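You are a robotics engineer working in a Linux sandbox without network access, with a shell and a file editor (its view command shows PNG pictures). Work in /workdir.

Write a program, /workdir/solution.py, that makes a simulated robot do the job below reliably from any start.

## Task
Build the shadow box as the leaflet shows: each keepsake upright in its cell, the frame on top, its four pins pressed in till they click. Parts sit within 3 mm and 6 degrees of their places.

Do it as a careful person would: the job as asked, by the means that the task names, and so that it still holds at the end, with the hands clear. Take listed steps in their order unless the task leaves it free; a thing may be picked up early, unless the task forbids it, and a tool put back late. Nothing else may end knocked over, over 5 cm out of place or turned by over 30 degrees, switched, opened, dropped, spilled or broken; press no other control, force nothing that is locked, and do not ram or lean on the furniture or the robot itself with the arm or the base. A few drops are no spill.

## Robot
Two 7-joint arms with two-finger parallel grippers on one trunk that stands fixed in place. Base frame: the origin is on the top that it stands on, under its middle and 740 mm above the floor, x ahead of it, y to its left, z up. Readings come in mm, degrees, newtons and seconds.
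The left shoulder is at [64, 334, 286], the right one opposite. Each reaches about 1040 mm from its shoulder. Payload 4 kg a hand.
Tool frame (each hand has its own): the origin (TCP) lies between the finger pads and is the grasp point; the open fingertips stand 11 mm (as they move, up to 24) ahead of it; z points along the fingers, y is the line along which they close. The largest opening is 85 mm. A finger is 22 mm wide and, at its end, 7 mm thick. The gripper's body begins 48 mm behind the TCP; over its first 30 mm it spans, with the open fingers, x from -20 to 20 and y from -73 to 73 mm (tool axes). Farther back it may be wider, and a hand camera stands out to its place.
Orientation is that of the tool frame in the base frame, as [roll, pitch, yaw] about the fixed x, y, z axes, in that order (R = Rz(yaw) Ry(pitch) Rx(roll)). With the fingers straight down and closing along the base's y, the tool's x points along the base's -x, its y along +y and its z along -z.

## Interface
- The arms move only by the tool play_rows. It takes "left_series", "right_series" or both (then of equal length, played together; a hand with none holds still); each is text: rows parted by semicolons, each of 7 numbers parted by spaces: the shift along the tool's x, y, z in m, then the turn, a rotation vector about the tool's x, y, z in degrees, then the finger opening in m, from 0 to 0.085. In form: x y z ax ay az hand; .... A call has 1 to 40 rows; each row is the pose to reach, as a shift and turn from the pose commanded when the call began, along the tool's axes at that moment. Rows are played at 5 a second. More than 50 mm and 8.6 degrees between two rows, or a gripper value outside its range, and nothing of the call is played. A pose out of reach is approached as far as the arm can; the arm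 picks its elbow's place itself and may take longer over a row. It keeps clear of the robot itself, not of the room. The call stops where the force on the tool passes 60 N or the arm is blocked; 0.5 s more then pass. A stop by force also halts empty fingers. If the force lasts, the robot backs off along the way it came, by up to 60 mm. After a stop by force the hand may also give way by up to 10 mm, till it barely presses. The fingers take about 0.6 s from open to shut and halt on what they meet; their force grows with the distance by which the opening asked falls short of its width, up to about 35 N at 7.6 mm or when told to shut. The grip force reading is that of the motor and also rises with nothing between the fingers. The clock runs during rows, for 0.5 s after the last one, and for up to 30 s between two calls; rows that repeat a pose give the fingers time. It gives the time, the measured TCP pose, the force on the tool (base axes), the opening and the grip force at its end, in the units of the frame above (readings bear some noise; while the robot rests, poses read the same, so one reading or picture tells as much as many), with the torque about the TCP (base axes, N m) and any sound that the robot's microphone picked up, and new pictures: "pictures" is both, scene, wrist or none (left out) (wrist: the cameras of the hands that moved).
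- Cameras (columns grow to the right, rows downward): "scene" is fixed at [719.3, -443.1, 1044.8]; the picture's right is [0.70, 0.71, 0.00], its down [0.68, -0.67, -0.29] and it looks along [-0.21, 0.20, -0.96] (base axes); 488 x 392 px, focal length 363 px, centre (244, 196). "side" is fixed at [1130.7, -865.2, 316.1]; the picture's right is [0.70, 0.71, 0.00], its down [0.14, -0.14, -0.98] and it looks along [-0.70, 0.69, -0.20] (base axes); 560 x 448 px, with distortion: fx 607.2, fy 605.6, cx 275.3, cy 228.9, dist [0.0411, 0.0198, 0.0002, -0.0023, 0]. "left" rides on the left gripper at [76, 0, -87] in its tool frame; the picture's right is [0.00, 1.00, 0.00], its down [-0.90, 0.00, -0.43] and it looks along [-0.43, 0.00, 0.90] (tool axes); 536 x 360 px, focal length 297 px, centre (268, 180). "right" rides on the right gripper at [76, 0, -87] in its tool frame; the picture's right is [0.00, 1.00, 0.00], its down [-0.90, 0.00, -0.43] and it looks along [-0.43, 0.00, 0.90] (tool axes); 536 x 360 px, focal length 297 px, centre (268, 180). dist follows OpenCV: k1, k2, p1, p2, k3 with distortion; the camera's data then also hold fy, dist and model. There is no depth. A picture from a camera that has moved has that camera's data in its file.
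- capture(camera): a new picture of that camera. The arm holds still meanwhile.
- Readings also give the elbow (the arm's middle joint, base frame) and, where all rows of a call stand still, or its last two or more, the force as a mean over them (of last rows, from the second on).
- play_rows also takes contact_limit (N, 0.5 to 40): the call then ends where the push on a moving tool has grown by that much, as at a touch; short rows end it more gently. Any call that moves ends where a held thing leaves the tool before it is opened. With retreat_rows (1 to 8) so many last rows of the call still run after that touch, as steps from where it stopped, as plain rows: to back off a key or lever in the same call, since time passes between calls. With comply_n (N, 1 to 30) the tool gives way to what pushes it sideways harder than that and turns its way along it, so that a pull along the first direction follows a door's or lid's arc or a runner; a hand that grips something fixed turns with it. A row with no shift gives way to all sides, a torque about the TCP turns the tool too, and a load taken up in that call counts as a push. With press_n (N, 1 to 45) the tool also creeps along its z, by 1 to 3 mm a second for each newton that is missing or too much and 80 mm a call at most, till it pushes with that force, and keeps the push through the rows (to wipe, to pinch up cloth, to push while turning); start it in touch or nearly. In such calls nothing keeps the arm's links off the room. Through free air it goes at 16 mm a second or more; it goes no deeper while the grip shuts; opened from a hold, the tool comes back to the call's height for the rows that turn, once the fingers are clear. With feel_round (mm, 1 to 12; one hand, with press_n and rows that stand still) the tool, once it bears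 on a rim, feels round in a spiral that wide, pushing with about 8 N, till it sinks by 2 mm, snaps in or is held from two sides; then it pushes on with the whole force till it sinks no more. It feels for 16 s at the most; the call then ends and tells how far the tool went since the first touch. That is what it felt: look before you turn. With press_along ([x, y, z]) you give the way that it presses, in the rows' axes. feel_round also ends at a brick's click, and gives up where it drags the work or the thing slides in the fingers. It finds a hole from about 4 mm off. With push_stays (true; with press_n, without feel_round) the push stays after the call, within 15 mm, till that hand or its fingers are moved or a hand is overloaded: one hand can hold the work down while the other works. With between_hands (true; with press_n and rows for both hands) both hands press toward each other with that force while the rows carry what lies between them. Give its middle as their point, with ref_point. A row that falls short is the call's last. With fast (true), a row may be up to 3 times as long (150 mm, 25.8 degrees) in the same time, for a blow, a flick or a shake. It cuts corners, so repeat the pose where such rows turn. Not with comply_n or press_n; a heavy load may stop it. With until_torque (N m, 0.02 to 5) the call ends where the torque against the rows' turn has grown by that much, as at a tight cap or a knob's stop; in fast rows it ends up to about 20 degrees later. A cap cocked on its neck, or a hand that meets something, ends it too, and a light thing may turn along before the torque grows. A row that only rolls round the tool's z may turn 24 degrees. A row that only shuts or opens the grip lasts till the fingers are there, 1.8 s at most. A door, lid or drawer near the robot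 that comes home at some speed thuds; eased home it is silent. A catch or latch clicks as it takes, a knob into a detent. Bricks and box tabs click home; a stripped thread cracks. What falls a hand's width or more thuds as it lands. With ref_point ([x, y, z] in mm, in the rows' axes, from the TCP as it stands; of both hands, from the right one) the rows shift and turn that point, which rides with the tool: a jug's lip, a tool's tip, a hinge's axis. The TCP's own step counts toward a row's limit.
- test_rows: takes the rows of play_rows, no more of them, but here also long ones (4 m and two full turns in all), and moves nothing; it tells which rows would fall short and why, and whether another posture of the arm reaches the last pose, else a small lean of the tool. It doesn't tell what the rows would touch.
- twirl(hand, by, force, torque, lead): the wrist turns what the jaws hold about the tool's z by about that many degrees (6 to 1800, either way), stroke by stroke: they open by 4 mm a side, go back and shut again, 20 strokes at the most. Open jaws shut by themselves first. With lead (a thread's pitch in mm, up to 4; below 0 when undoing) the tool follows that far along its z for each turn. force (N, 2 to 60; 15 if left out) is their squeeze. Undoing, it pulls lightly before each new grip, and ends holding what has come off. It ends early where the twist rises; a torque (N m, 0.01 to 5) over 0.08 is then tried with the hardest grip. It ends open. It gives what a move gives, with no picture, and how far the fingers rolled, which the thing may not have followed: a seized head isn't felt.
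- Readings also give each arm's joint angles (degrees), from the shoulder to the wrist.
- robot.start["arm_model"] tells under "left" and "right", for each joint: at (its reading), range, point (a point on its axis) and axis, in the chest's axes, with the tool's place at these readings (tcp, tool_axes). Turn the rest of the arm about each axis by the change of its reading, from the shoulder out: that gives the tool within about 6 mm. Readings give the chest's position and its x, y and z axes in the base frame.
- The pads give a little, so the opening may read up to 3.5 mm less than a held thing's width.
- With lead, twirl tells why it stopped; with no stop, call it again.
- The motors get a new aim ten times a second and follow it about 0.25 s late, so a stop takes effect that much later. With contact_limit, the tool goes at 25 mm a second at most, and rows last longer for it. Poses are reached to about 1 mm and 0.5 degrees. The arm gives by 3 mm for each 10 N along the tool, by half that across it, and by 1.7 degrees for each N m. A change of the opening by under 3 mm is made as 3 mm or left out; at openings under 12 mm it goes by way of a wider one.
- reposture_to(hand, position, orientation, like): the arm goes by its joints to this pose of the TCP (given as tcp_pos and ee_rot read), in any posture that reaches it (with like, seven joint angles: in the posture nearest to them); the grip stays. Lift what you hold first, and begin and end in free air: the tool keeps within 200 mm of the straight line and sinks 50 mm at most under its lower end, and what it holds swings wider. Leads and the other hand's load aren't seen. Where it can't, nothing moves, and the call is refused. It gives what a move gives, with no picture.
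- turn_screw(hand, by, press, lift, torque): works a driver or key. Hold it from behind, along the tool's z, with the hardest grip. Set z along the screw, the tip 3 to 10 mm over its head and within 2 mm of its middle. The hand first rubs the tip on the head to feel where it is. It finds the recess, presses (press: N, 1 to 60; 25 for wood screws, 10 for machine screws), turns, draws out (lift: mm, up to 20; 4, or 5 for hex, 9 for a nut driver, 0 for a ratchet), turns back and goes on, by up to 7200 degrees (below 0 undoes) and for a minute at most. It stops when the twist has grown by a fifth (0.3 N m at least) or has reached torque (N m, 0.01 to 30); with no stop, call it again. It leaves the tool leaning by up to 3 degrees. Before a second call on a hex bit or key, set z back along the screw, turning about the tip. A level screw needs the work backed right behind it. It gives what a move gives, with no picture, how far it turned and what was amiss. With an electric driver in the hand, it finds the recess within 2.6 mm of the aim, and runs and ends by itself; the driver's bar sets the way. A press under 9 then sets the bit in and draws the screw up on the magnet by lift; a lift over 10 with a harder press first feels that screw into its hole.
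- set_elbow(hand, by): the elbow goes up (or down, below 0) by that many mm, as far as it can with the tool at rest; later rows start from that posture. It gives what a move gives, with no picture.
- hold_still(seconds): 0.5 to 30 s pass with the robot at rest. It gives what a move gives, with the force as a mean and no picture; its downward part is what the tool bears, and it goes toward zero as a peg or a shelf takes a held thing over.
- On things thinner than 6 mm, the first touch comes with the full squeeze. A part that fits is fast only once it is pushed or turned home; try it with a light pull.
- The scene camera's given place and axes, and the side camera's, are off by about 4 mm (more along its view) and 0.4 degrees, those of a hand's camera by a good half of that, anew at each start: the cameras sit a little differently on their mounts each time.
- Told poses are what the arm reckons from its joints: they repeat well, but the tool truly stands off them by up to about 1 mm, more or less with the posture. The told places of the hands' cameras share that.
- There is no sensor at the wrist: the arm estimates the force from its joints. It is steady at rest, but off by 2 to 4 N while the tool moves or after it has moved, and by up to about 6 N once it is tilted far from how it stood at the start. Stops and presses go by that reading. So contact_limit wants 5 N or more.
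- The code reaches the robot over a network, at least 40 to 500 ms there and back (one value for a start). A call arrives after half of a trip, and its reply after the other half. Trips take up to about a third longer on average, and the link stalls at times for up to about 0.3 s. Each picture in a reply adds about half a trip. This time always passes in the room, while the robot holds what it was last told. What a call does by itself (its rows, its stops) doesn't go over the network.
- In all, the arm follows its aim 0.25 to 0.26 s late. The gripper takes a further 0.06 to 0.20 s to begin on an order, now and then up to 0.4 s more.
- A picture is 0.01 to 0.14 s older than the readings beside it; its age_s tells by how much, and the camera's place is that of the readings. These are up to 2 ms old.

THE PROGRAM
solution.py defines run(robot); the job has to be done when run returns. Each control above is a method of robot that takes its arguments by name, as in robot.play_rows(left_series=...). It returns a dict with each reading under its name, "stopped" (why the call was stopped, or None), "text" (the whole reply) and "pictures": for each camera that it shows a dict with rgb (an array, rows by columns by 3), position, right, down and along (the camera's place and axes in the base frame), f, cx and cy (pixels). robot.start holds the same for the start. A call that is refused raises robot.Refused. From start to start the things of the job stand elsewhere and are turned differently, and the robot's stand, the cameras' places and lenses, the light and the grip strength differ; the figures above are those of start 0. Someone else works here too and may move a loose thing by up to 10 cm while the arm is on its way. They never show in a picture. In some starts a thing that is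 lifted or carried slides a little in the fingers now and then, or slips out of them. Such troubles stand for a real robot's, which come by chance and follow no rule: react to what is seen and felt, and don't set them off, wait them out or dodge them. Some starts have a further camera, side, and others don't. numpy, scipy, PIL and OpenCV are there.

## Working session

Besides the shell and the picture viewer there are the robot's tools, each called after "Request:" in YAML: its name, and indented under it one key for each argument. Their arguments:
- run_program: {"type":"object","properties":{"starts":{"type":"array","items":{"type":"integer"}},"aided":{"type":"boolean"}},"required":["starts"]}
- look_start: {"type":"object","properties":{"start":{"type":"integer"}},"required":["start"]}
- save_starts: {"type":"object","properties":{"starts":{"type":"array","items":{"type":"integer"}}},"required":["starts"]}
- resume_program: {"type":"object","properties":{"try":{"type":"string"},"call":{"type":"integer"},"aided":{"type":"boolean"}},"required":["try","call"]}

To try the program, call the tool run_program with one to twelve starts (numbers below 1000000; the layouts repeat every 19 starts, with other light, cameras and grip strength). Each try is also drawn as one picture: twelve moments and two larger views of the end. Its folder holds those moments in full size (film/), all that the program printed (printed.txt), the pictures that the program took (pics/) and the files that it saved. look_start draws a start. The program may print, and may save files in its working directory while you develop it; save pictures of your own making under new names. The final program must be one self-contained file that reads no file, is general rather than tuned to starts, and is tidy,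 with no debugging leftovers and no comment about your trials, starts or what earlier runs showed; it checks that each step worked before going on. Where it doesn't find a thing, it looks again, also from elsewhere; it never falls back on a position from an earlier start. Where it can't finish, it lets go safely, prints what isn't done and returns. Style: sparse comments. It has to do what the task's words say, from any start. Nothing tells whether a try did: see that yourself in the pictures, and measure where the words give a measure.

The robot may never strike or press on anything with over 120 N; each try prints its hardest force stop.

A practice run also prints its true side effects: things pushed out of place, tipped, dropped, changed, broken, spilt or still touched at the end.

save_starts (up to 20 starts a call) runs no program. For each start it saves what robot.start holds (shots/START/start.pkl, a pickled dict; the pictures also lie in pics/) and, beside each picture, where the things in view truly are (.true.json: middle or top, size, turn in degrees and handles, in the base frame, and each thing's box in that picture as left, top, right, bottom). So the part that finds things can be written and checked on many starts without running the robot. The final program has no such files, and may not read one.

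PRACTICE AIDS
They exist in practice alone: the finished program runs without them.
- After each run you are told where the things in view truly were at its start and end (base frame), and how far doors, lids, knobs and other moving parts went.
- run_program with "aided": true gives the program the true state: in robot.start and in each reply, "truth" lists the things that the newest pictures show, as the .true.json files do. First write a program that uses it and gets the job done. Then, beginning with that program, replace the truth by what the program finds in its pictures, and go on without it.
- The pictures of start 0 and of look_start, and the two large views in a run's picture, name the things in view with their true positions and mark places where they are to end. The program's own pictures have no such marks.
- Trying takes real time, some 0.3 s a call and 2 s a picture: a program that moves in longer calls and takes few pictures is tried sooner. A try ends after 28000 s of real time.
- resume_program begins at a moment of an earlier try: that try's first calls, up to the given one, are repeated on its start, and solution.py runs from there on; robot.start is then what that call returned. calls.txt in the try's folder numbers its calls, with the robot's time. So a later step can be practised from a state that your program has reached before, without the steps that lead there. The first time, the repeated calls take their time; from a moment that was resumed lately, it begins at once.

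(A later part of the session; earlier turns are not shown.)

```bash
cd /workdir && sed -n 450,741p src/f_job.py
```

```text
    # ---- frame

    def find_frame(self):
        for view in self.scan((3, 2, 0, 4)):
            fit = FRAME.spot(view, BENCH, (27, 49, 15))
            log('frame', info(fit.pose), fit.score)
            if fit.score > 0.4:
                self.use(self.right)
                view = self.look_at(fit.pose[:3, 3], 265, lean=15, row=140)
                fit = FRAME.near(view, FRAME.match(view, fit.pose, [4, 4, 3, 2, 2, 3]).pose)
                log('frame', info(fit.pose), fit.score)
                if fit.score > 0.4:
                    return view, fit.pose
        raise Setback("it is not to be seen")

    def take_frame(self):
        """Takes the frame by one rail; tells the grasp and the frame's seat in the case's axes."""
        view, T = self.find_frame()
        arm, options = self.right, []
        for grasp, a in product(FRAME.grasps, (0, 180)):
            goals = [T @ grasp.pose, self.case @ flat(0, 0, 12, a) @ grasp.pose]
            cost = grasp.cost + sum(self.effort(arm, goal) for goal in goals) + self.clash(goals[0], 27)
            options.append((cost + norm(between(*goals)[3:]) / 90, arm, grasp, goals))
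        grasp, goals = self.choose(options)
        arm.travel(raised(goals[0], 25), self.carry, 85)
        close = arm.look()
        if Fit(FRAME, [close], T, [1, 1, .5, .2, .2, .5]).share < 0.5:
            raise Setback("it is no longer where it was")
        self.take(Fit(FRAME, [close, view], T, [2, 2, 1, .5, .5, 2]).pose @ grasp.pose, grasp.width, 11, bulky=True)
        return grasp, inv(self.case) @ goals[1] @ inv(grasp.pose)

    def fit_frame(self):
        """Tilted a little, one corner of the lip finds its corner of the case first."""
        grasp, seat = self.take_frame()
        arm = self.working
        rail, ahead = np.round(grasp.pose[:2, 3] / 90), np.round(grasp.pose[:2, 0])
        held = self.hover(seat @ shift(*(35 * ahead - 24 * rail), 20), inv(grasp.pose), FRAME)
        x, y = rail + ahead
        corner = shift(86 * x, 74 * y, -15)
        stops = [self.case @ seat @ shift(x * toward, y * toward, height) @ corner @ turn(-y * tilt, x * tilt) @ inv(held @ corner)
                 for toward, height, tilt in ((-2.5, 14, 1.5), (-2.5, 6, 1.5), (-2.5, 1.2, 1.5), (1.5, 1.2, 1.5), (0.5, 0.5, 0), (0, -0.5, 0))]
        arm.through(stops[:2], 6, 2)
        arm.through(stops[2:], 0.8, 0.4)
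        st(arm, 'down')
        self.release(grasp.width + 11)
        for distance, lean in ((250, 15), (290, 28), (270, 0)):
            view = self.look_at(self.case[:3, 3], distance, lean=lean, row=140)
            fit = FRAME.near(view, FRAME.spot(view, around(self.case, 240), [RIM + 12]).pose)
            heights = apply(fit.pose, lifted(HOLES, 0))[:, 2]
            log('  frame on', between(self.case, fit.pose), fit.score, heights)
            if fit.score > 0.75:
                break
        if fit.score < 0.4 or heights.max() > RIM + 13.3 or heights.min() < RIM + 9:
            raise Setback("it does not sit in the case")
        self.top, self.height, self.case = FRAME, heights.mean(), levelled(fit.pose, RIM)
        self.carry = 120.

    # ---- pins

    def footing(self, point):
        """The height of what a pin's head lies on; beside the board it could not lie so near the edge."""
        return max(self.level(point), BOARD_TOP * covers(Box(self.board, 128, 145), point))

    def pin_views(self):
        """Views, each with the score that earns a close look. The glass comes last, as brass keepsakes show through it."""
        for view in self.scan((0, 1, 4, 5, 2, 3)):
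            view.hide(apply(self.case, prism(rectangle(200, 176), -RIM, 25)))
            yield view, 0.4
        yield from product(list(self.views.values()), [0.15])
        self.use(self.right)
        yield self.look_at_case(200), 0.4

    def find_pin(self):
        """A loose pin as seen from close by, and that view."""
        views = self.pin_views()
        while True:
            while not self.loose:
                view, least = next(views, (None, 0))
                if view is None:
                    self.false = []
                    raise Setback("no loose pin is to be seen")
                found = pins_in(view, BENCH, self.footing, least)
                self.loose = [fit for fit in found if all(apart(fit.pose, T) > 12 for T in self.false)]
                log('pins', [(f.stance, *f.pose[:3, 3].round().tolist(), round(heading_of(f.pose)), round(float(f.score), 2)) for f in self.loose])
            easy = (fit for fit in self.loose if any(way[0] < 13 for way in self.ways_with_pin(fit)))
            fit = next(easy, self.loose[0])
            self.loose.remove(fit)
            self.false.append(fit.pose)
            self.choose(self.ways_with_pin(fit))
            close, view = self.pins_near(fit.pose)
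            if close:
                self.false.pop()
                return close[0], view

    def pins_near(self, T):
        """What a close look shows, the nearest first, and that view."""
        view = self.look_at(apply(T, (0, 0, 2)), 130, lean=10)
        found = pins_in(view, around(T, 30), self.footing, 0.7 if T[2, 3] > RIM else 0.55)
        log('  close', [(f.stance, *f.pose[:3, 3].round(1).tolist(), round(heading_of(f.pose)), round(float(f.score), 2)) for f in found])
        return sorted(found, key=lambda f: apart(f.pose, T)), view

    def ways_with_pin(self, fit):
        """Grasps that bring the pin to a free hole, or that lay it out for such a grasp."""
        T, both = fit.pose, (self.right, self.left)
        others = [Box(levelled(other.pose, other.pose[2, 3] + 12), 10, 10) for other in self.loose if apart(other.pose, T) > 8]
        holes = [self.case @ flat(*HOLES[k], 22, a) for k in range(4) if k not in self.pinned for a in range(0, 360, 10)]
        holes = [((max(P[1, 3] for P in holes) - hole[1, 3]) / 60, hole) for hole in holes]

        def takes(arms, grasps):
            costs = [grasp.cost + 3 * self.clash(T @ grasp.pose, grasp.width + 4, others) for grasp in grasps]
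            for arm in arms:
                ways = ((costs[k] + (arm is self.left) + self.effort(arm, T @ grasps[k].pose), arm, grasps[k])
                        for k in np.argsort(costs))
                yield from islice((way for way in ways if way[0] < np.inf), 60)

        if fit.stance == "standing":
            return self.transfers(T, takes(both, grasps_round(shift(z=-1.1), (0, -10, -20, 10))), holes, self.awkward)
        if fit.stance == "upended":
            toppling = [(cost, raised(P, 2) @ shift(z=5.5) @ turn(y=-50) @ shift(z=-5.5)) for cost, P in self.layouts()]
            return self.transfers(T, takes(both, grasps_round(upended((0, 0, 6.5)), (20, -20))), toppling)
        yaws = [wrap(yaw_of(P) - heading_of(T), 90) for P in (self.board, self.case)]
        return (self.transfers(T, takes(both[:1], grasps_to_insert()), holes, self.awkward)
                + self.transfers(T, takes(both, grasps_to_shift(yaws)), self.layouts()))

    def awkward(self, T):
        """0 where the hand's camera faces the case's middle and the lug under the hand is well clear of the frame."""
        facing = apply(T, (0, 0, 20)) - apply(T, (76, 0, -87))
        lug = max(self.level(p) + 8 - p[2] for p in apply(T, LUG))
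        return (1 - unit(facing[:2]) @ unit((self.case - T)[:2, 3])) / 2 + max(0, lug) / 4

    def layouts(self):
        """Costs and poses of a pin laid on the board for the right hand."""
        spots = [apply(self.board, (x, y, 6.5)) for x, y in product((20, 60), (-40, 0, 40))]
        spot = max(spots, key=lambda p: min([60] + [norm(p - fit.pose[:3, 3]) for fit in self.loose]) + p[0] / 10)
        grasp = grasps_to_insert()[0].pose
        return [(4 + 6 * self.laid + self.effort(self.right, P @ grasp), P) for P in (lying(spot, a) for a in range(0, 360, 30))]

    def take_pin(self, fit, view):
        """Tells the pin's pose in the hand and where it is to go."""
        grasp, goals = self.choose(self.ways_with_pin(fit))
        arm, pin, T = self.working, fit.part, fit.pose
        arm.travel(raised(goals[0], 30), self.carry, 60)
        close = arm.look()
        self.mask(close, T[:3, 3], behind=False)
        if close.colours(apply(T, np.vstack(pin.bodies)))[1].mean() > 0.5:
            slack = [.5, 2, 2, 5, 3, .1] if fit.stance == "lying" else [2, 2, .5, .1, .1, .1]
            T = Fit(pin, [view, close] if view.arm is arm else [close], T, slack, (6, 3, 2, 2)).pose
            log('  two views', between(fit.pose, T), pin.overlap(close, brass_in(close), T))
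            if pin.overlap(close, brass_in(close), T) < 0.4:
                raise Setback("it is no longer where it was")
        resting = lying(apply(T, (0, 0, 5.5)), heading_of(T)) if fit.stance == "lying" else at_height(T, fit.pose[2, 3])
        gripped = self.take(resting @ grasp.pose, grasp.width, 5, squeeze=grasp.width - 4, least=9)
        return inv(gripped) @ T, goals[1] @ inv(grasp.pose)

    def see_hole(self, k, view):
        hole = at_height(self.case, self.height) @ shift(*HOLES[k])
        fit = Fit(HOLE, [view], hole, [2, 2, .01, .01, .01, .01], (6, 3, 2))
        log('  hole', between(hole, fit.pose)[:2], fit.share, fit.count)
        if fit.share < 0.7 or fit.count < 6.5 or apart(fit.pose, hole) > 3:
            return False
        self.case = shift(*(fit.pose - hole)[:2, 3]) @ self.case
        return True

    def insert_pin(self, held, end):
        arm, end = self.working, inv(self.case) @ end
        arm.clicked = False
        k = norm(HOLES - end[:2, 3], axis=1).argmin()
        square = turn(z=-np.degrees(np.arctan2(held[1, 0], held[1, 1])))
        held, touching = held @ square, flat(*HOLES[k], self.height - RIM + 19, yaw_of(end)) @ square
        for _ in range(3):
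            held = self.hover(raised(touching, 14), held, LYING, partial(self.see_hole, k))
            if self.feel_for_hole(self.case @ touching @ inv(held), held):
                self.pinned.append(k)
                return self.release(22)
        raise Setback("it does not go into its hole")

    def feel_for_hole(self, goal, held):
        """One camera leaves the tip's distance in doubt; where the tip misses, the height of the touch settles it."""
        def sinks(T):
            arm.move(raised(T, 5), stride=4)
            arm.move(raised(T, -6), stride=1.2, contact_limit=7)
            st(arm, 'peck %.1f' % (T[2, 3] - arm.at[2, 3]))
            return arm.at[2, 3] < T[2, 3] - 4.5

        arm = self.working
        sight = apply(goal @ held, (0, 0, -19)) - apply(goal, arm.mount[:3, 3])
        x, y = unit(sight[:2])
        for along, across in ((0, 0), (0, 0), (2.2, 0), (-2.2, 0), (0, 2.2), (0, -2.2), (4.4, 0), (-4.4, 0)):
            T = shift(x * along - y * across, y * along + x * across) @ goal
            if sinks(T):
                return self.sink_pin(T) > 6.5
            early = arm.at[2, 3] + 0.7 - goal[2, 3]
            if abs(early) > 6:
                raise Setback("it does not sit in the fingers as it should")
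            if along == across == 0:
                goal = shift(*sight * early / sight[2]) @ goal
            arm.move(raised(arm.aim, 5), stride=3)
        return False

    def sink_pin(self, touching):
        """Pushes the pin in so far that it stands by itself, stirring it off a ledge in the hole. Tells its depth."""
        def depth():
            return touching[2, 3] - arm.at[2, 3]

        arm = self.working
        arm.move(raised(touching, -13), stride=1.5, contact_limit=12)
        st(arm, 'in %.1f' % depth())
        for radius in (1, 2, 2):
            if depth() < 10:
                pushed = raised(touching, -min(depth() + 4, 13))
                arm.play([shift(x, y) @ pushed for x, y in disc(radius, sides=10)] + [pushed] * 2)
                st(arm, 'stirred %.1f' % depth())
        return depth()

    def press_pin(self, k):
        """Shut fingers press the head down, harder step by step, till it clicks. They stir a pin that hangs on an edge.

        False if they come all the way down without a click: then the pin is not in its hole.
        """
        arm = self.working
        ways = [shift(*HOLES[k], self.height - RIM + 12) @ pointing(yaw) @ shift(z=-fingertip(0)) for yaw in range(0, 360, 20)]
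        home = min(ways, key=lambda T: self.effort(arm, self.case @ T) + 2 * self.awkward(self.case @ T)
                   + norm(between(arm.aim, self.case @ T)[3:]) / 200)
        arm.rise(120)
        arm.grip(0)
        self.hover(raised(home, 36))
        home = self.case @ home
        arm.move(raised(home, 16), stride=6)
        left = 0.
        for depth in (-4, *range(-4, 33, 3)):
            drift = np.clip((arm.at - home)[:2, 3] - arm.force[:2] / 5, -2, 2)
            goal = shift(*-drift) @ at_height(arm.aim, home[2, 3] - depth)
            stirring = [shift(x, y) @ goal for x, y in disc(3, sides=12) if left > 6]
            arm.play(arm.line(goal, stride=2) + stirring + [goal] * 2)
            left = arm.at[2, 3] - home[2, 3]
            st(arm, 'pressed %.1f' % left)
            if arm.clicked or left < -4 or arm.force[2] > 48 or arm.reply["stopped"]:
                break
        arm.move(raised(home, 30), stride=4)
        if left > 2 and not arm.clicked:
            raise Setback("it does not click")
        return arm.clicked

    def fit_pin(self):
        for _ in range(4):
            if len(self.pinned) > self.pressed:
                if self.press_pin(self.pinned[-1]):
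                    self.pressed, self.laid = self.pressed + 1, 0
                    return
                print("a pin: it is not in its hole")
                log('SETBACK a pin not in its hole')
                self.loose, _ = self.pins_near(at_height(self.case, self.height + 6.5) @ shift(*HOLES[self.pinned.pop()]))
            fit, view = self.find_pin()
            held, end = self.take_pin(fit, view)
            if tilt_of(end) < 45:
                self.insert_pin(held, end)
            else:
                self.lay(end @ inv(held))
                self.laid += 1
                fit.stance, fit.pose = "lying", lying(apply(end, (0, 0, 5.5)), heading_of(end))
                self.loose.insert(0, fit)
        raise Setback("it cannot be brought to a hole")


def succeeds(robot, name, task):
    try:
        task()
        return True
    except (Setback, robot.Refused, ValueError, cv2.error) as setback:
        print(f"{name}: {setback}")
        log('SETBACK', name, setback, '' if isinstance(setback, Setback) else 'BUG ' + traceback.format_exc())
        return False


def work(job, steps):
    robot, failures = job.robot, 0
    while steps and failures < 8:
        log('STEP', steps[0][0], job.working.reply['time'])
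        if succeeds(robot, *steps[0]):
            steps, failures, job.failed, job.planned, job.false = steps[1:], 0, [], [], []
            checkpoint(job, len(steps))
        else:
            failures += 1
            succeeds(robot, "clearing the hand", job.recover)
    succeeds(robot, "raising the hand", job.rest)
    print("Not done: " + ", ".join(name for name, _ in steps) if steps else "The shadow box is built.")


def run(robot):
    job = Job(robot)
    work(job, job.steps())
```

```bash
cd /workdir && cat src/b_arm.py
```

```text
# ---------------------------------------------------------------- arms

WRIST = 309.5
HAND = np.array([[70, 0, -100, 34], [-30, 0, -100, 26], [0, 0, -80, 40], [0, 0, -140, 45], [0, 0, -220, 46], [0, 0, -WRIST, 56]])
GUARD = np.vstack([HAND, [[0, 30, -40, 45], [0, -30, -40, 45], [0, 0, -100, 55], [0, 0, -220, 55]]])
LUG = [(-54, y, -83) for y in (-24, -12, 0, 12, 24)]
PARKED = {"left": shift(330, 230, 380) @ pointing(180), "right": shift(230, -680, 350) @ pointing(110)}
READY = {"left": shift(330, -80, 330) @ pointing(120), "right": shift(330, -180, 330) @ pointing(180, 20)}
ALOFT = 190.


class Chain:
    """Kinematics of one arm, from the model that the robot gives at the start."""

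    def __init__(self, start, side):
        model = start["arm_model"][side]
        chest = pose(start["chest position"], np.array(start["chest axes"]).T)
        self.zero = np.array(model["at"])
        self.low, self.high = np.array(model["range"]).T
        self.points = apply(chest, model["point"])
        self.axes = unit(np.array(model["axis"]) @ chest[:3, :3].T)
        self.tool = chest @ pose(model["tcp"], np.array(model["tool_axes"]).T)

    def forward(self, q):
        turns = Rotation.from_rotvec(self.axes * np.radians(q - self.zero)[:, None]).as_matrix()
        T, points, axes = np.eye(4), [], []
        for point, axis, R in zip(self.points, self.axes, turns):
            points.append(apply(T, point))
            axes.append(T[:3, :3] @ axis)
            T = T @ pose(point - R @ point, R)
        return T @ self.tool, np.array(points), np.array(axes)

    def bearing(self, T):
        wrist = apply(T, (0, 0, -WRIST)) - self.points[0]
        return np.degrees(np.arctan2(wrist[1], wrist[0]))

    def inverse(self, T, swivel=0.):
        """Joint angles with the elbow up and the third joint at swivel, or None."""
        if not 240 < norm(apply(T, (0, 0, -WRIST)) - self.points[1]) < 734:
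            return None
        q = np.array([self.bearing(T) * self.axes[0, 2], 30, swivel, 90, 0, 60, 0])
        q[6] = between(self.forward(q)[0], T)[5]
        free = [0, 1, 3, 4, 5, 6]
        for _ in range(40):
            here, points, axes = self.forward(q)
            error = np.r_[(T - here)[:3, 3] / 300, Rotation.from_matrix((T @ inv(here))[:3, :3]).as_rotvec()]
            if np.abs(error).max() < 2e-3:
                return wrap(q)
            J = np.c_[np.cross(axes, here[:3, 3] - points) / 300, axes].T[:, free]
            d = np.linalg.solve(J.T @ J + 1e-4 * np.eye(6), J.T @ error)
            q[free] += np.degrees(d) * min(1, 0.5 / np.abs(d).max())
        return None

    def strain(self, T):
        """0 for an easy pose, more near a joint's end or a singular wrist, inf out of reach."""
        q = self.inverse(T)
        if q is None or not (14 < q[3] < 141 and 2 < q[5] < 112 and abs(q[4]) < 110 and abs(q[6]) < 168):
            return np.inf
        return (max(0, q[3] - 130) + max(0, 35 - q[3]) / 2 + max(0, 20 - q[5])
                + max(0, abs(q[6]) - 150) / 2 + max(0, abs(q[4]) - 45) / 5) / 10


class Arm:
    def __init__(self, robot, side):
        self.robot, self.side, self.clicked = robot, side, False
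        self.chain = Chain(robot.start, side)
        self.read(robot.start)
        self.aim = self.at
        self.opening, self.bulky = min(85., self.width), False
        self.mount = inv(self.at) @ camera_pose(robot.start["pictures"][side])
        self.correction = np.eye(4)
        self.gain = np.ones(3, np.float32)

    def read(self, reply):
        side = self.side
        self.reply = reply
        axes = Rotation.from_euler("xyz", reply[side + "_ee_rot"], degrees=True).as_matrix()
        self.at = pose(reply[side + "_tcp_pos"], axes)
        self.width = reply[side + "_grip_width"]
        self.force = np.array(reply[side + "_force"])
        self.q = np.array(reply[side + "_joint angles"])
        self.elbow = np.array(reply[side + "_elbow"])
        self.clicked |= "snap" in reply.get("text", "")

    def rows(self, way):
        return {self.side + "_series": "; ".join(
            " ".join(f"{v:.6f}" for v in [*between(self.aim, T) / [1e3, 1e3, 1e3, 1, 1, 1], opening / 1e3])
            for T, opening in way)}

    def play(self, poses, opening=None, **options):
        """One row for each pose. True if the last one was reached."""
        self.opening = self.opening if opening is None else float(np.clip(opening, 0, 85))
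        alarms = 0
        while poses:
            part, poses = poses[:40], poses[40:]
            self.read(self.robot.play_rows(**self.rows([(T, self.opening) for T in part]), **options))
            stopped = self.reply["stopped"] or ""
            row = int((re.findall(r"row (\d+)", stopped) or [len(part)])[0])
            if "left the tool" in stopped:
                self.aim, alarms = self.at, alarms + 1
                if not self.holds() or alarms > 3:
                    raise Setback("it slipped out of the fingers")
                poses = self.line(part[row - 1]) + part[row:] + poses
            elif "on the row's line" in stopped:
                A, B = ([self.aim] + part)[row - 1:row + 1]
                way = between(A, B)
                self.aim = A @ step(way * (between(A, self.at)[:3] @ way[:3]) / max(way[:3] @ way[:3], 1e-3))
                return False
            elif stopped or "out of reach" in self.reply["text"]:
                self.aim = self.at
                return False
            else:
                self.aim = part[-1]
        return True

    def holds(self):
        return self.width > self.opening + 0.55

    def bumped(self):
        stopped = self.reply["stopped"]
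        return bool(stopped) and "robot's body" not in stopped

    def line(self, goal, start=None, stride=30., swing=7.):
        start = self.aim if start is None else start
        d = between(start, goal)
        n = max(1, int(np.ceil(max(norm(d[:3]) / stride, norm(d[3:]) / swing))))
        return [start @ step(d * k / n) for k in range(1, n + 1)]

    def move(self, goal, opening=None, stride=30., **options):
        return self.play(self.line(goal, stride=stride), opening, **options)

    def through(self, goals, stride, swing, **options):
        way = []
        for goal in goals:
            way += self.line(goal, way[-1] if way else None, stride, swing)
        return self.play(way, **options)

    def grip(self, opening):
        self.play([self.aim] * 3, opening)
        return self.width

    def grip_gently(self, width):
        """The fingers come to rest on a brittle thing before they squeeze, as their impact could crack it."""
        return [self.grip(width + more) for more in (2.9, -0.2, -3.4)][-1]

    def route(self, goal, height, start=None, q=None):
        """Up, across and down, turning the way that keeps the last joint in its range.

        A bulky load is kept level; otherwise the wrist takes the shortest way.
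        """
        start, q = (self.aim, self.q) if start is None else (start, q)
        A, B = (at_height(T, max(height, T[2, 3])) for T in (start, goal))
        target = self.chain.inverse(goal)
        yaws = [yaw_of(T @ DOWN) for T in (A, B)]
        leans = [between(pointing(yaw), T) if self.bulky else between(np.eye(4), T @ inv(pointing(yaw)))
                 for T, yaw in zip((A, B), yaws)]
        spin = wrap(yaws[1] - yaws[0])
        if target is not None and abs(target[6]) < 170:
            sense = self.chain.axes[0, 2]
            expected = sense * (target[[0, 4, 6]].sum() - q[[0, 4, 6]].sum() + 0.7 * q[2])
            spin += 360 * round((expected - spin) / 360)
        n = int(np.ceil(max(1, norm((B - A)[:3, 3]) / 38, (abs(spin) + norm((leans[1] - leans[0])[3:])) / 8)))
        across = []
        for t in np.arange(1, n + 1) / n:
            lean, upright = turn(*(leans[0] * (1 - t) + leans[1] * t)[3:]), pointing(yaws[0] + spin * t)
            across.append(shift(*(A * (1 - t) + B * t)[:3, 3]) @ (upright @ lean if self.bulky else lean @ upright))
        up = self.line(A, start) if A[2, 3] > start[2, 3] + 1 else []
        return up + across + (self.line(goal, B) if B[2, 3] > goal[2, 3] + 1 else [])

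    def rise(self, z, stride=30.):
        """Straight up or, where that is out of reach, slanting homeward."""
        if self.aim[2, 3] < z - 1 and not self.move(at_height(self.aim, z), stride=stride) and not self.bumped():
            home = (READY[self.side] - self.aim)[:3, 3]
            self.move(shift(*(home * (z - self.aim[2, 3]) / home[2])) @ self.aim, stride=stride)
        return self.aim[2, 3] > z - 3

    def lift_elbow(self):
        shoulder = self.chain.points[1]
        axis = unit(apply(self.at, (0, 0, -WRIST)) - shoulder)
        out = self.elbow - shoulder - axis * (axis @ (self.elbow - shoulder))
        if norm(out) * norm(axis[:2]) - out[2] > 22:
            log('  elbow', self.side, self.q)
            self.read(self.robot.set_elbow(hand=self.side, by=300))

    def travel(self, goal, height=0., opening=None, exactly=True):
        """By rows where they get there, else by the joints, high over the bench.

        The rows go in stages, as the elbow sinks while the hand turns.
        """
        def arrives(way):
            for first in range(0, len(way), 12):
                stage = self.line(way[first], stride=40, swing=8.3) + way[first + 1:first + 12]
                reached = self.play(stage, opening)
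                if self.bumped() or norm(between(self.aim, stage[-1])) > 20:
                    return False
                self.lift_elbow()
            return reached or not exactly or self.move(goal)

        there = arrives(self.route(goal, height))
        if not there and not self.bumped() and self.rise(ALOFT):
            log('  by the joints', self.side, self.q)
            high = at_height(goal, max(goal[2, 3], ALOFT))
            vias = (shift(*(t * (READY[self.side] - high)[:3, 3])) @ high for t in (0, 0.3, 0.6, 1))
            self.reposture(next((T for T in vias if self.chain.strain(T) < np.inf), READY[self.side]))
            there = arrives(self.route(goal, max(height, goal[2, 3] + 20)))
        if not there:
            raise Setback(self.reply["stopped"] or f"the {self.side} hand did not get where it was sent")
        self.aim = self.aim @ step(0.25 * between(self.aim, self.at))

    def detour(self, goals, height, opening):
        """Asks the robot about the way to these poses: 0 if it is free, 2 if it takes another posture, else inf."""
        way, start, q = [], self.aim, self.q
        for goal in goals:
            way += self.route(goal, height, start, q)[-2::-4][::-1] + [goal]
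            start, q = goal, self.chain.inverse(goal)
        text = self.robot.test_rows(**self.rows([(T, opening) for T in way[:40]]))["text"]
        log('  test_rows', text[:200]) if "every row is in reach" not in text else None
        if "every row is in reach" in text:
            return 0
        return 2 if "another posture" in text and "would meet" not in text else np.inf

    def reposture(self, goal):
        q = self.chain.inverse(goal)
        angles = Rotation.from_matrix(goal[:3, :3]).as_euler("xyz", degrees=True)
        self.read(self.robot.reposture_to(hand=self.side, position=goal[:3, 3].tolist(),
                                          orientation=angles.tolist(), like=q.tolist()))
        self.aim = self.at if self.reply["stopped"] else goal

    def look(self):
        self.read(self.robot.hold_still(seconds=0.5))
        return View(self.robot.capture(camera=self.side)["pictures"][self.side], self)

    def camera_on(self, point, distance, axes, row=130):
        """Tool pose with these axes that shows the point in the given row of the picture."""
        seen = apply(self.mount, unit(np.array([0, (row - 180) / 297, 1])) * distance)
        return shift(*(np.asarray(point) - apply(axes, seen))) @ axes
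```

```bash
cd /workdir && cat src/e_bench.py
```

```text
# ---------------------------------------------------------------- the bench

STATIONS = [("right", READY["right"], 85), ("right", READY["right"], 0),
            ("right", shift(560, -180, 330) @ pointing(180, 20), 85),
            ("right", shift(750, -180, 330) @ pointing(180, 20), 85),
            ("left", shift(260, -60, 310) @ pointing(90, 20), 85),
            ("left", shift(260, 100, 330) @ pointing(90, 20), 85)]
Box = namedtuple("Box", "top x y")


def around(T, by):
    return T[0, 3] - by, T[0, 3] + by, T[1, 3] - by, T[1, 3] + by


def covers(box, point):
    return (np.abs(apply(inv(box.top), point)[:2]) < (box.x, box.y)).all()


class Bench:
    """The two arms, what they have seen, and where the case stands."""

    def __init__(self, robot):
        self.robot = robot
        self.left, self.right = Arm(robot, "left"), Arm(robot, "right")
        self.working = self.right
        self.posts = np.array([self.left.chain.points[0, :2], self.right.chain.points[0, :2], (0, 0)])
        self.views = {}
        self.case = self.board = self.source = None
        self.top, self.height, self.carry = CASE, RIM, 92.
        self.pinned, self.loose = [], []
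        self.planned, self.failed, self.false, self.lost = [], [], [], []

    def use(self, arm):
        """Only one arm is over the bench at a time, and it begins untwisted."""
        if arm is not self.working:
            self.rest()
            self.working.reposture(PARKED[self.working.side])
            self.working = arm
            arm.reposture(READY[arm.side])
        elif abs(arm.q[2]) > 60:
            log('  reposture', arm.side, arm.q)
            self.rest()
            arm.reposture(READY[arm.side])

    # ---- room to move

    def boxes(self):
        """The board, its bar, the case and the frame's rails: the middle of the top, half length and half width."""
        rails = [Box(at_height(self.case, self.height) @ shift(x, y), width / 2, height / 2)
                 for x, y, width, height in (FRAME.rails if self.top is FRAME else ())]
        return [Box(self.board, 125, 142), Box(self.board @ shift(0, 122.5, BAR_TOP - BOARD_TOP), 100, 12),
                Box(self.case, 99, 87)] + rails

    def level(self, point):
        return max([0] + [box.top[2, 3] for box in self.boxes() if covers(box, point)])

    def clash(self, T, opening, others=()):
        """How deep the open fingers would reach into what stands about."""
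        corners = apply(T, finger_corners(opening))
        depth = 0.
        for top, x, y in chain(self.boxes(), others):
            p = apply(inv(top), corners)
            depth = max(depth, np.min([x + 1 - np.abs(p[:, 0]), y + 1 - np.abs(p[:, 1]), -p[:, 2]], 0).max())
        return depth

    def effort(self, arm, T):
        """Strain, and nearness of the hand to the robot's posts, the bench, what borders it and the pins that are in."""
        guards = apply(T, GUARD[:, :3])
        gaps = norm(guards[:, None, :2] - self.posts, axis=2) - GUARD[:, 3:] - 52
        gap = (gaps + np.maximum(guards[:, 2:] - 380, 0)).min()
        centres, radii = guards[:len(HAND)], HAND[:, 3]
        low = 50 - (centres[:, 2] - radii).min()
        back = (centres[:, 1] + radii - 0.5 * centres[:, 2])[centres[:, 0] + radii > 240].max(initial=0)
        beyond = (centres[:, 0] + radii - 850)[centres[:, 2] - radii < 220].max(initial=0)
        heads = min([30] + [(norm(centres - apply(self.case, (*HOLES[k], 20)), axis=1) - radii).min() for k in self.pinned])
        if gap < 0 or low > 25 or heads < 16:
            return np.inf
        return arm.chain.strain(T) + max(0, 20 - gap) / 6 + max(0, low) / 4 + back / 10 + beyond / 20 + (30 - heads) / 6

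    def transfers(self, T, takes, ends, extra=lambda tool: 0):
        """Options for a thing at T: the cheapest takes (cost, arm, grasp), each with its cheapest ends (cost, pose)."""
        options, takes = [], sorted((take for take in takes if take[0] < np.inf), key=lambda take: take[0])
        for cost, arm, grasp in chain(*([take for take in takes if take[1] is arm][:8] for arm in (self.right, self.left))):
            tools = [P @ grasp.pose for _, P in ends]
            costs = [cost + end[0] + self.effort(arm, tool) + extra(tool) for end, tool in zip(ends, tools)]
            options += [(costs[k], arm, grasp, [T @ grasp.pose, tools[k]]) for k in np.argsort(costs)[:4]]
        return options

    def choose(self, options):
        """Of options (cost, arm, grasp, goals), the cheapest that the robot can reach; what has failed costs more."""
        def price(option):
            return option[0] + 3 * sum(norm(between(T, goal)) < 14 for T, goal in product(self.failed, option[3]))

        options = sorted((option for option in options if option[0] < np.inf), key=price)
        self.planned = options[0][3][:1] if options else []
        for arm in dict.fromkeys(option[1] for option in options):
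            self.use(arm)
            best, least = None, np.inf
            for option in [option for option in options if option[1] is arm][:40]:
                grasp, goals = option[2:]
                cost = price(option) + (arm.detour(goals, self.carry, grasp.width + 8) if price(option) < least else 0)
                if cost < least:
                    best, least = (grasp, goals), cost
            if best:
                log('  plan', arm.side, least, best[0].cost, best[0].width)
                self.planned = best[1][:2]
                return best
        raise Setback("it is out of reach")

    # ---- looking

    def scan(self, order=range(len(STATIONS))):
        """Fresh views of the bench, from one place after another."""
        for k in order:
            side, station, opening = STATIONS[k]
            arm = getattr(self, side)
            self.use(arm)
            arm.travel(station, self.carry + 60, exactly=False)
            arm.grip(opening)
            self.views[k] = arm.look()
            if k == 0 and self.board is not None:
                self.find_board([self.views[k]])
            yield self.views[k]

    def hidden(self, point, eye):
        return any(self.level(p) > p[2] for p in point + np.arange(3, 45, 3)[:, None] * unit(eye - point))

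    def vantage(self, arm, point, distance, yaws, lean, row):
        """A pose with a clear sight of the point, swung about it as far as the arm's reach asks."""
        x, y = unit(point[:2] - arm.chain.points[0, :2])
        best, least = None, np.inf
        for swing in (0, -8, 8, -16, 16, -24, 24, -32, 32):
            for yaw in yaws if abs(swing) / 10 < least else ():
                T = arm.camera_on(point, distance, turn(-y * swing, x * swing) @ pointing(yaw, lean), row)
                cost = self.effort(arm, T) + abs(swing) / 10 + norm(between(arm.aim, T)[3:]) / 200
                cost += self.clash(raised(T, -14), 85) if T[2, 3] < 90 else 0
                if cost < least and cost + 2 * (hidden := self.hidden(point, apply(T, arm.mount[:3, 3]))) < least:
                    best, least = T, cost + 2 * hidden
        if best is None:
            raise Setback("its place cannot be looked at")
        return best

    def look_at(self, point, distance, yaws=range(0, 360, 30), lean=20, row=130, opening=85):
        arm = self.working
        arm.travel(self.vantage(arm, point, distance, yaws, lean, row), self.carry, opening, exactly=False)
        return arm.look()

    def mask(self, view, point, behind=True):
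        """Hides the bar and the case in a view of a point beside them; if asked, also where they stand behind it."""
        for top, x, y in self.boxes()[1:3]:
            p, eye = apply(inv(top), [point, view.pose[:3, 3]])[:, :2]
            outside = np.abs(p) > (x, y)
            if outside.any() and (behind or not (outside & (eye * np.sign(p) > (x, y))).any()):
                view.hide(apply(top, prism(rectangle(2 * x, 2 * y), 10 - top[2, 3], 0)), margin=1)

    def bare_spots(self, view, radius):
        """A few places on the board with so much bare wood round them, or as much as there is."""
        grid = area_grid((-125, 125, -142, 110), 2.)
        points = apply(self.board, lifted(grid.reshape(-1, 2), 0))
        colours, seen = view.colours(points)
        bare = (alike(colours, np.median(colours[seen], 0), 1.3) > 0.5) & seen
        room = 2 * distance_transform_edt(np.pad(bare.reshape(grid.shape[:2]), 1))[1:-1, 1:-1].ravel()
        spots = []
        for point in sorted(points[room >= min(radius, room.max() - 2)], key=lambda p: -p[0] - 0.3 * p[1]):
            if len(spots) < 4 and all(norm(point - spot) > 40 for spot in spots):
                spots.append(point)
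        return spots

    def find_case(self):
        for _ in self.scan():
            if len(self.views) >= 4:
                views = list(self.views.values())
                fits = [Fit(CASE, views, guess, [9, 9, 1, .05, .05, 4])
                        for guess in search(CASE, views, BENCH, RIM, 3., range(-45, 135, 2), 5)]
                best = max(fits, key=lambda f: f.count)
                log('case', info(best.pose), best.share)
                if best.share > 0.4:
                    self.case = levelled(best.pose, RIM)
                    return
        raise Setback("it is not to be seen")

    def find_board(self, views):
        guesses = search(BOARD, views, BENCH, BOARD_TOP, 3., range(-44, 45, 2))
        best = max((Fit(BOARD, views, guess, [9, 9, .1, .05, .05, 4]) for guess in guesses), key=lambda f: f.count)
        log('board', info(best.pose), best.share, best.count)
        if best.share > 0.5 or self.board is None:
            self.board = levelled(best.pose, BOARD_TOP)

    def calibrate(self, arm):
        self.use(arm)
        ahead = 180 + arm.chain.bearing(self.case @ DOWN)
        self.look_at_case(260, [ahead])
        views = [self.look_at(self.case[:3, 3], distance, [ahead + yaw], lean, 140)
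                 for yaw, lean, distance in ((0, 10, 240), (80, 0, 220), (-80, 0, 220), (20, -15, 200))]
        case = levelled(calibrate(arm, CASE, views, levelled(self.case, RIM)), RIM)
        fits = [Fit(CASE, [view], case, [2, 2, 1, .05, .05, 1], (4, 2)) for view in views]
        log('calibrated', info(case), between(np.eye(4), arm.correction), [(round(float(f.share), 2), round(apart(f.pose, case), 2)) for f in fits])
        if any(fit.share < 0.6 or apart(fit.pose, case) > 1.5 for fit in fits):
            arm.correction = np.eye(4)
            raise Setback("the views of the case do not agree")
        self.case, arm.gain = case, arm.gain * CASE.balance(views, case)

    def see_case(self, view, within=0):
        """Follows the case in this view, or searches for it within that many mm. False if too little of it shows."""
        for k in self.pinned:
            view.hide(apply(self.case, prism(disc(8, *HOLES[k]), 10, 36)))
        fit = Fit(self.top, [view], levelled(self.case, self.height), [3, 3, 0.7, .05, .05, 2])
        if within and fit.share < 0.8:
            yaws = yaw_of(self.case) + np.arange(-60, 61, 2)
            for guess in search(self.top, [view], around(self.case, within), self.height, 2., yaws, 3):
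                other = Fit(self.top, [view], guess, [5, 5, 0.7, .05, .05, 3])
                fit = other if other.count > 1.15 * fit.count else fit
        log('  case moved', between(self.case, raised(fit.pose, RIM - self.height))[[0, 1, 2, 5]], fit.share, fit.count, fit.doubt[[0, 1, 5]])
        share = 0.7 if within or apart(fit.pose, self.case) < 4 else 0.85
        if fit.share < share or fit.count < (80 if within else 25) or fit.doubt[:2].max() > 0.5:
            return False
        self.case = raised(fit.pose, RIM - self.height)
        return True

    def regain_case(self, view, hidden=lambda view: None):
        """Finds the case anew in wider views than this one."""
        for distance, swing in ((270, 0), (340, 0), (400, 0), (340, 50), (340, -50)):
            yaw = yaw_of(view.tool @ DOWN) + swing
            wide = self.look_at(self.case[:3, 3], distance, [yaw, yaw - 60, yaw + 60], 15, 110, None)
            hidden(wide)
            if self.see_case(wide, 240):
                return
        raise Setback("the case is not to be seen")

    def look_at_case(self, distance, yaws=range(0, 360, 30)):
        view = self.look_at(self.case[:3, 3], distance, yaws, 15, 140)
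        if not self.see_case(view):
            self.regain_case(view)
            view = self.look_at(self.case[:3, 3], distance, yaws, 15, 140)
        return view

    # ---- handling

    def play_both(self, left, right):
        """Rows for both hands; the shorter list waits at its last pose. True if all were played."""
        ways, series = {self.left: left, self.right: right}, {}
        for arm, way in ways.items():
            series |= arm.rows([(T, arm.opening) for T in way + way[-1:] * (max(len(left), len(right)) - len(way))])
        reply = self.robot.play_rows(**series)
        for arm, way in ways.items():
            arm.read(reply)
            arm.aim = arm.at if reply["stopped"] else way[-1]
        return not reply["stopped"]

    def take(self, goal, width, play, squeeze=9., bulky=False, brittle=False, least=None):
        """Down round a thing of this width, with so much play, and up with it."""
        arm = self.working
        arm.move(raised(goal, 22), width + play, stride=6)
        if not arm.move(goal, stride=4, contact_limit=8):
            st(arm, 'in the way')
            if norm(between(arm.at, goal)) > 4:
                raise Setback("something is in the way of the fingers")
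        found = arm.grip_gently(width) if brittle else arm.grip(width - squeeze)
        if brittle and not arm.holds():
            found = arm.grip_gently(found)
        st(arm, 'gripped')
        if not (arm.holds() and (least or max(width - 4.5, width / 2)) < found < width + 2):
            raise Setback("it was not gripped")
        self.source, gripped, arm.bulky = arm.aim, arm.at, bulky
        if not (arm.rise(arm.aim[2, 3] + 16, 4) and arm.holds() and arm.width > found / 2):
            raise Setback("it did not come up")
        return gripped

    def hover(self, place, held=np.eye(4), part=None, check=None):
        """Brings a held part to a place in the case's axes, sees both at once, and tells its pose in the hand."""
        def hide_part(view):
            for body in part.bodies if part else ():
                view.hide(apply(view.tool @ held, body))

        arm, steady = self.working, False
        for _ in range(5):
            before, goal = self.case, self.case @ place @ inv(held)
            arm.travel(goal, self.carry if apart(goal, arm.aim) > 70 else 0)
            view = arm.look()
            if part:
                fit = part.in_hand(view, held)
                log('  in hand', between(view.tool @ held, fit.pose), fit.share, fit.count, arm.width)
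                if fit.share < 0.4:
                    raise Setback("it does not sit in the fingers as it should")
                held = inv(view.tool) @ fit.pose
            hide_part(view)
            if not ((check and check(view)) or self.see_case(view) or steady):
                self.regain_case(view, hide_part)
                steady = norm(between(before, self.case)) < 2
            elif norm(between(before, self.case)) < 4:
                return held
        raise Setback("the case does not stay in sight")

    def release(self, opening):
        arm = self.working
        arm.grip(opening)
        self.source, arm.bulky = None, False
        arm.rise(max(arm.aim[2, 3] + 25, 80), 6)

    def lay(self, goal):
        arm = self.working
        arm.travel(raised(goal, 14), self.carry)
        arm.move(goal, stride=2, contact_limit=6)
        st(arm, 'laid')
        self.release(arm.width + 8)

    def recover(self):
        """Puts back what is still held, clears the hand and forgets where the loose things were."""
        arm = self.working
        st(arm, 'recover')
        self.views, self.loose = {}, []
        self.failed, self.planned = self.failed + self.planned[:1 if self.source is None else 2], []
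        if self.source is not None and arm.holds():
            if apart(arm.aim, self.source) > 5:
                arm.travel(raised(self.source, 16), self.carry)
            arm.move(self.source, stride=2, contact_limit=6)
        if self.source is not None:
            self.lost = [levelled(arm.at @ DOWN, 20)]
        self.release(max(arm.width + 5, arm.opening))

    def rest(self):
        self.working.travel(READY[self.working.side], self.carry + 60, exactly=False)
```

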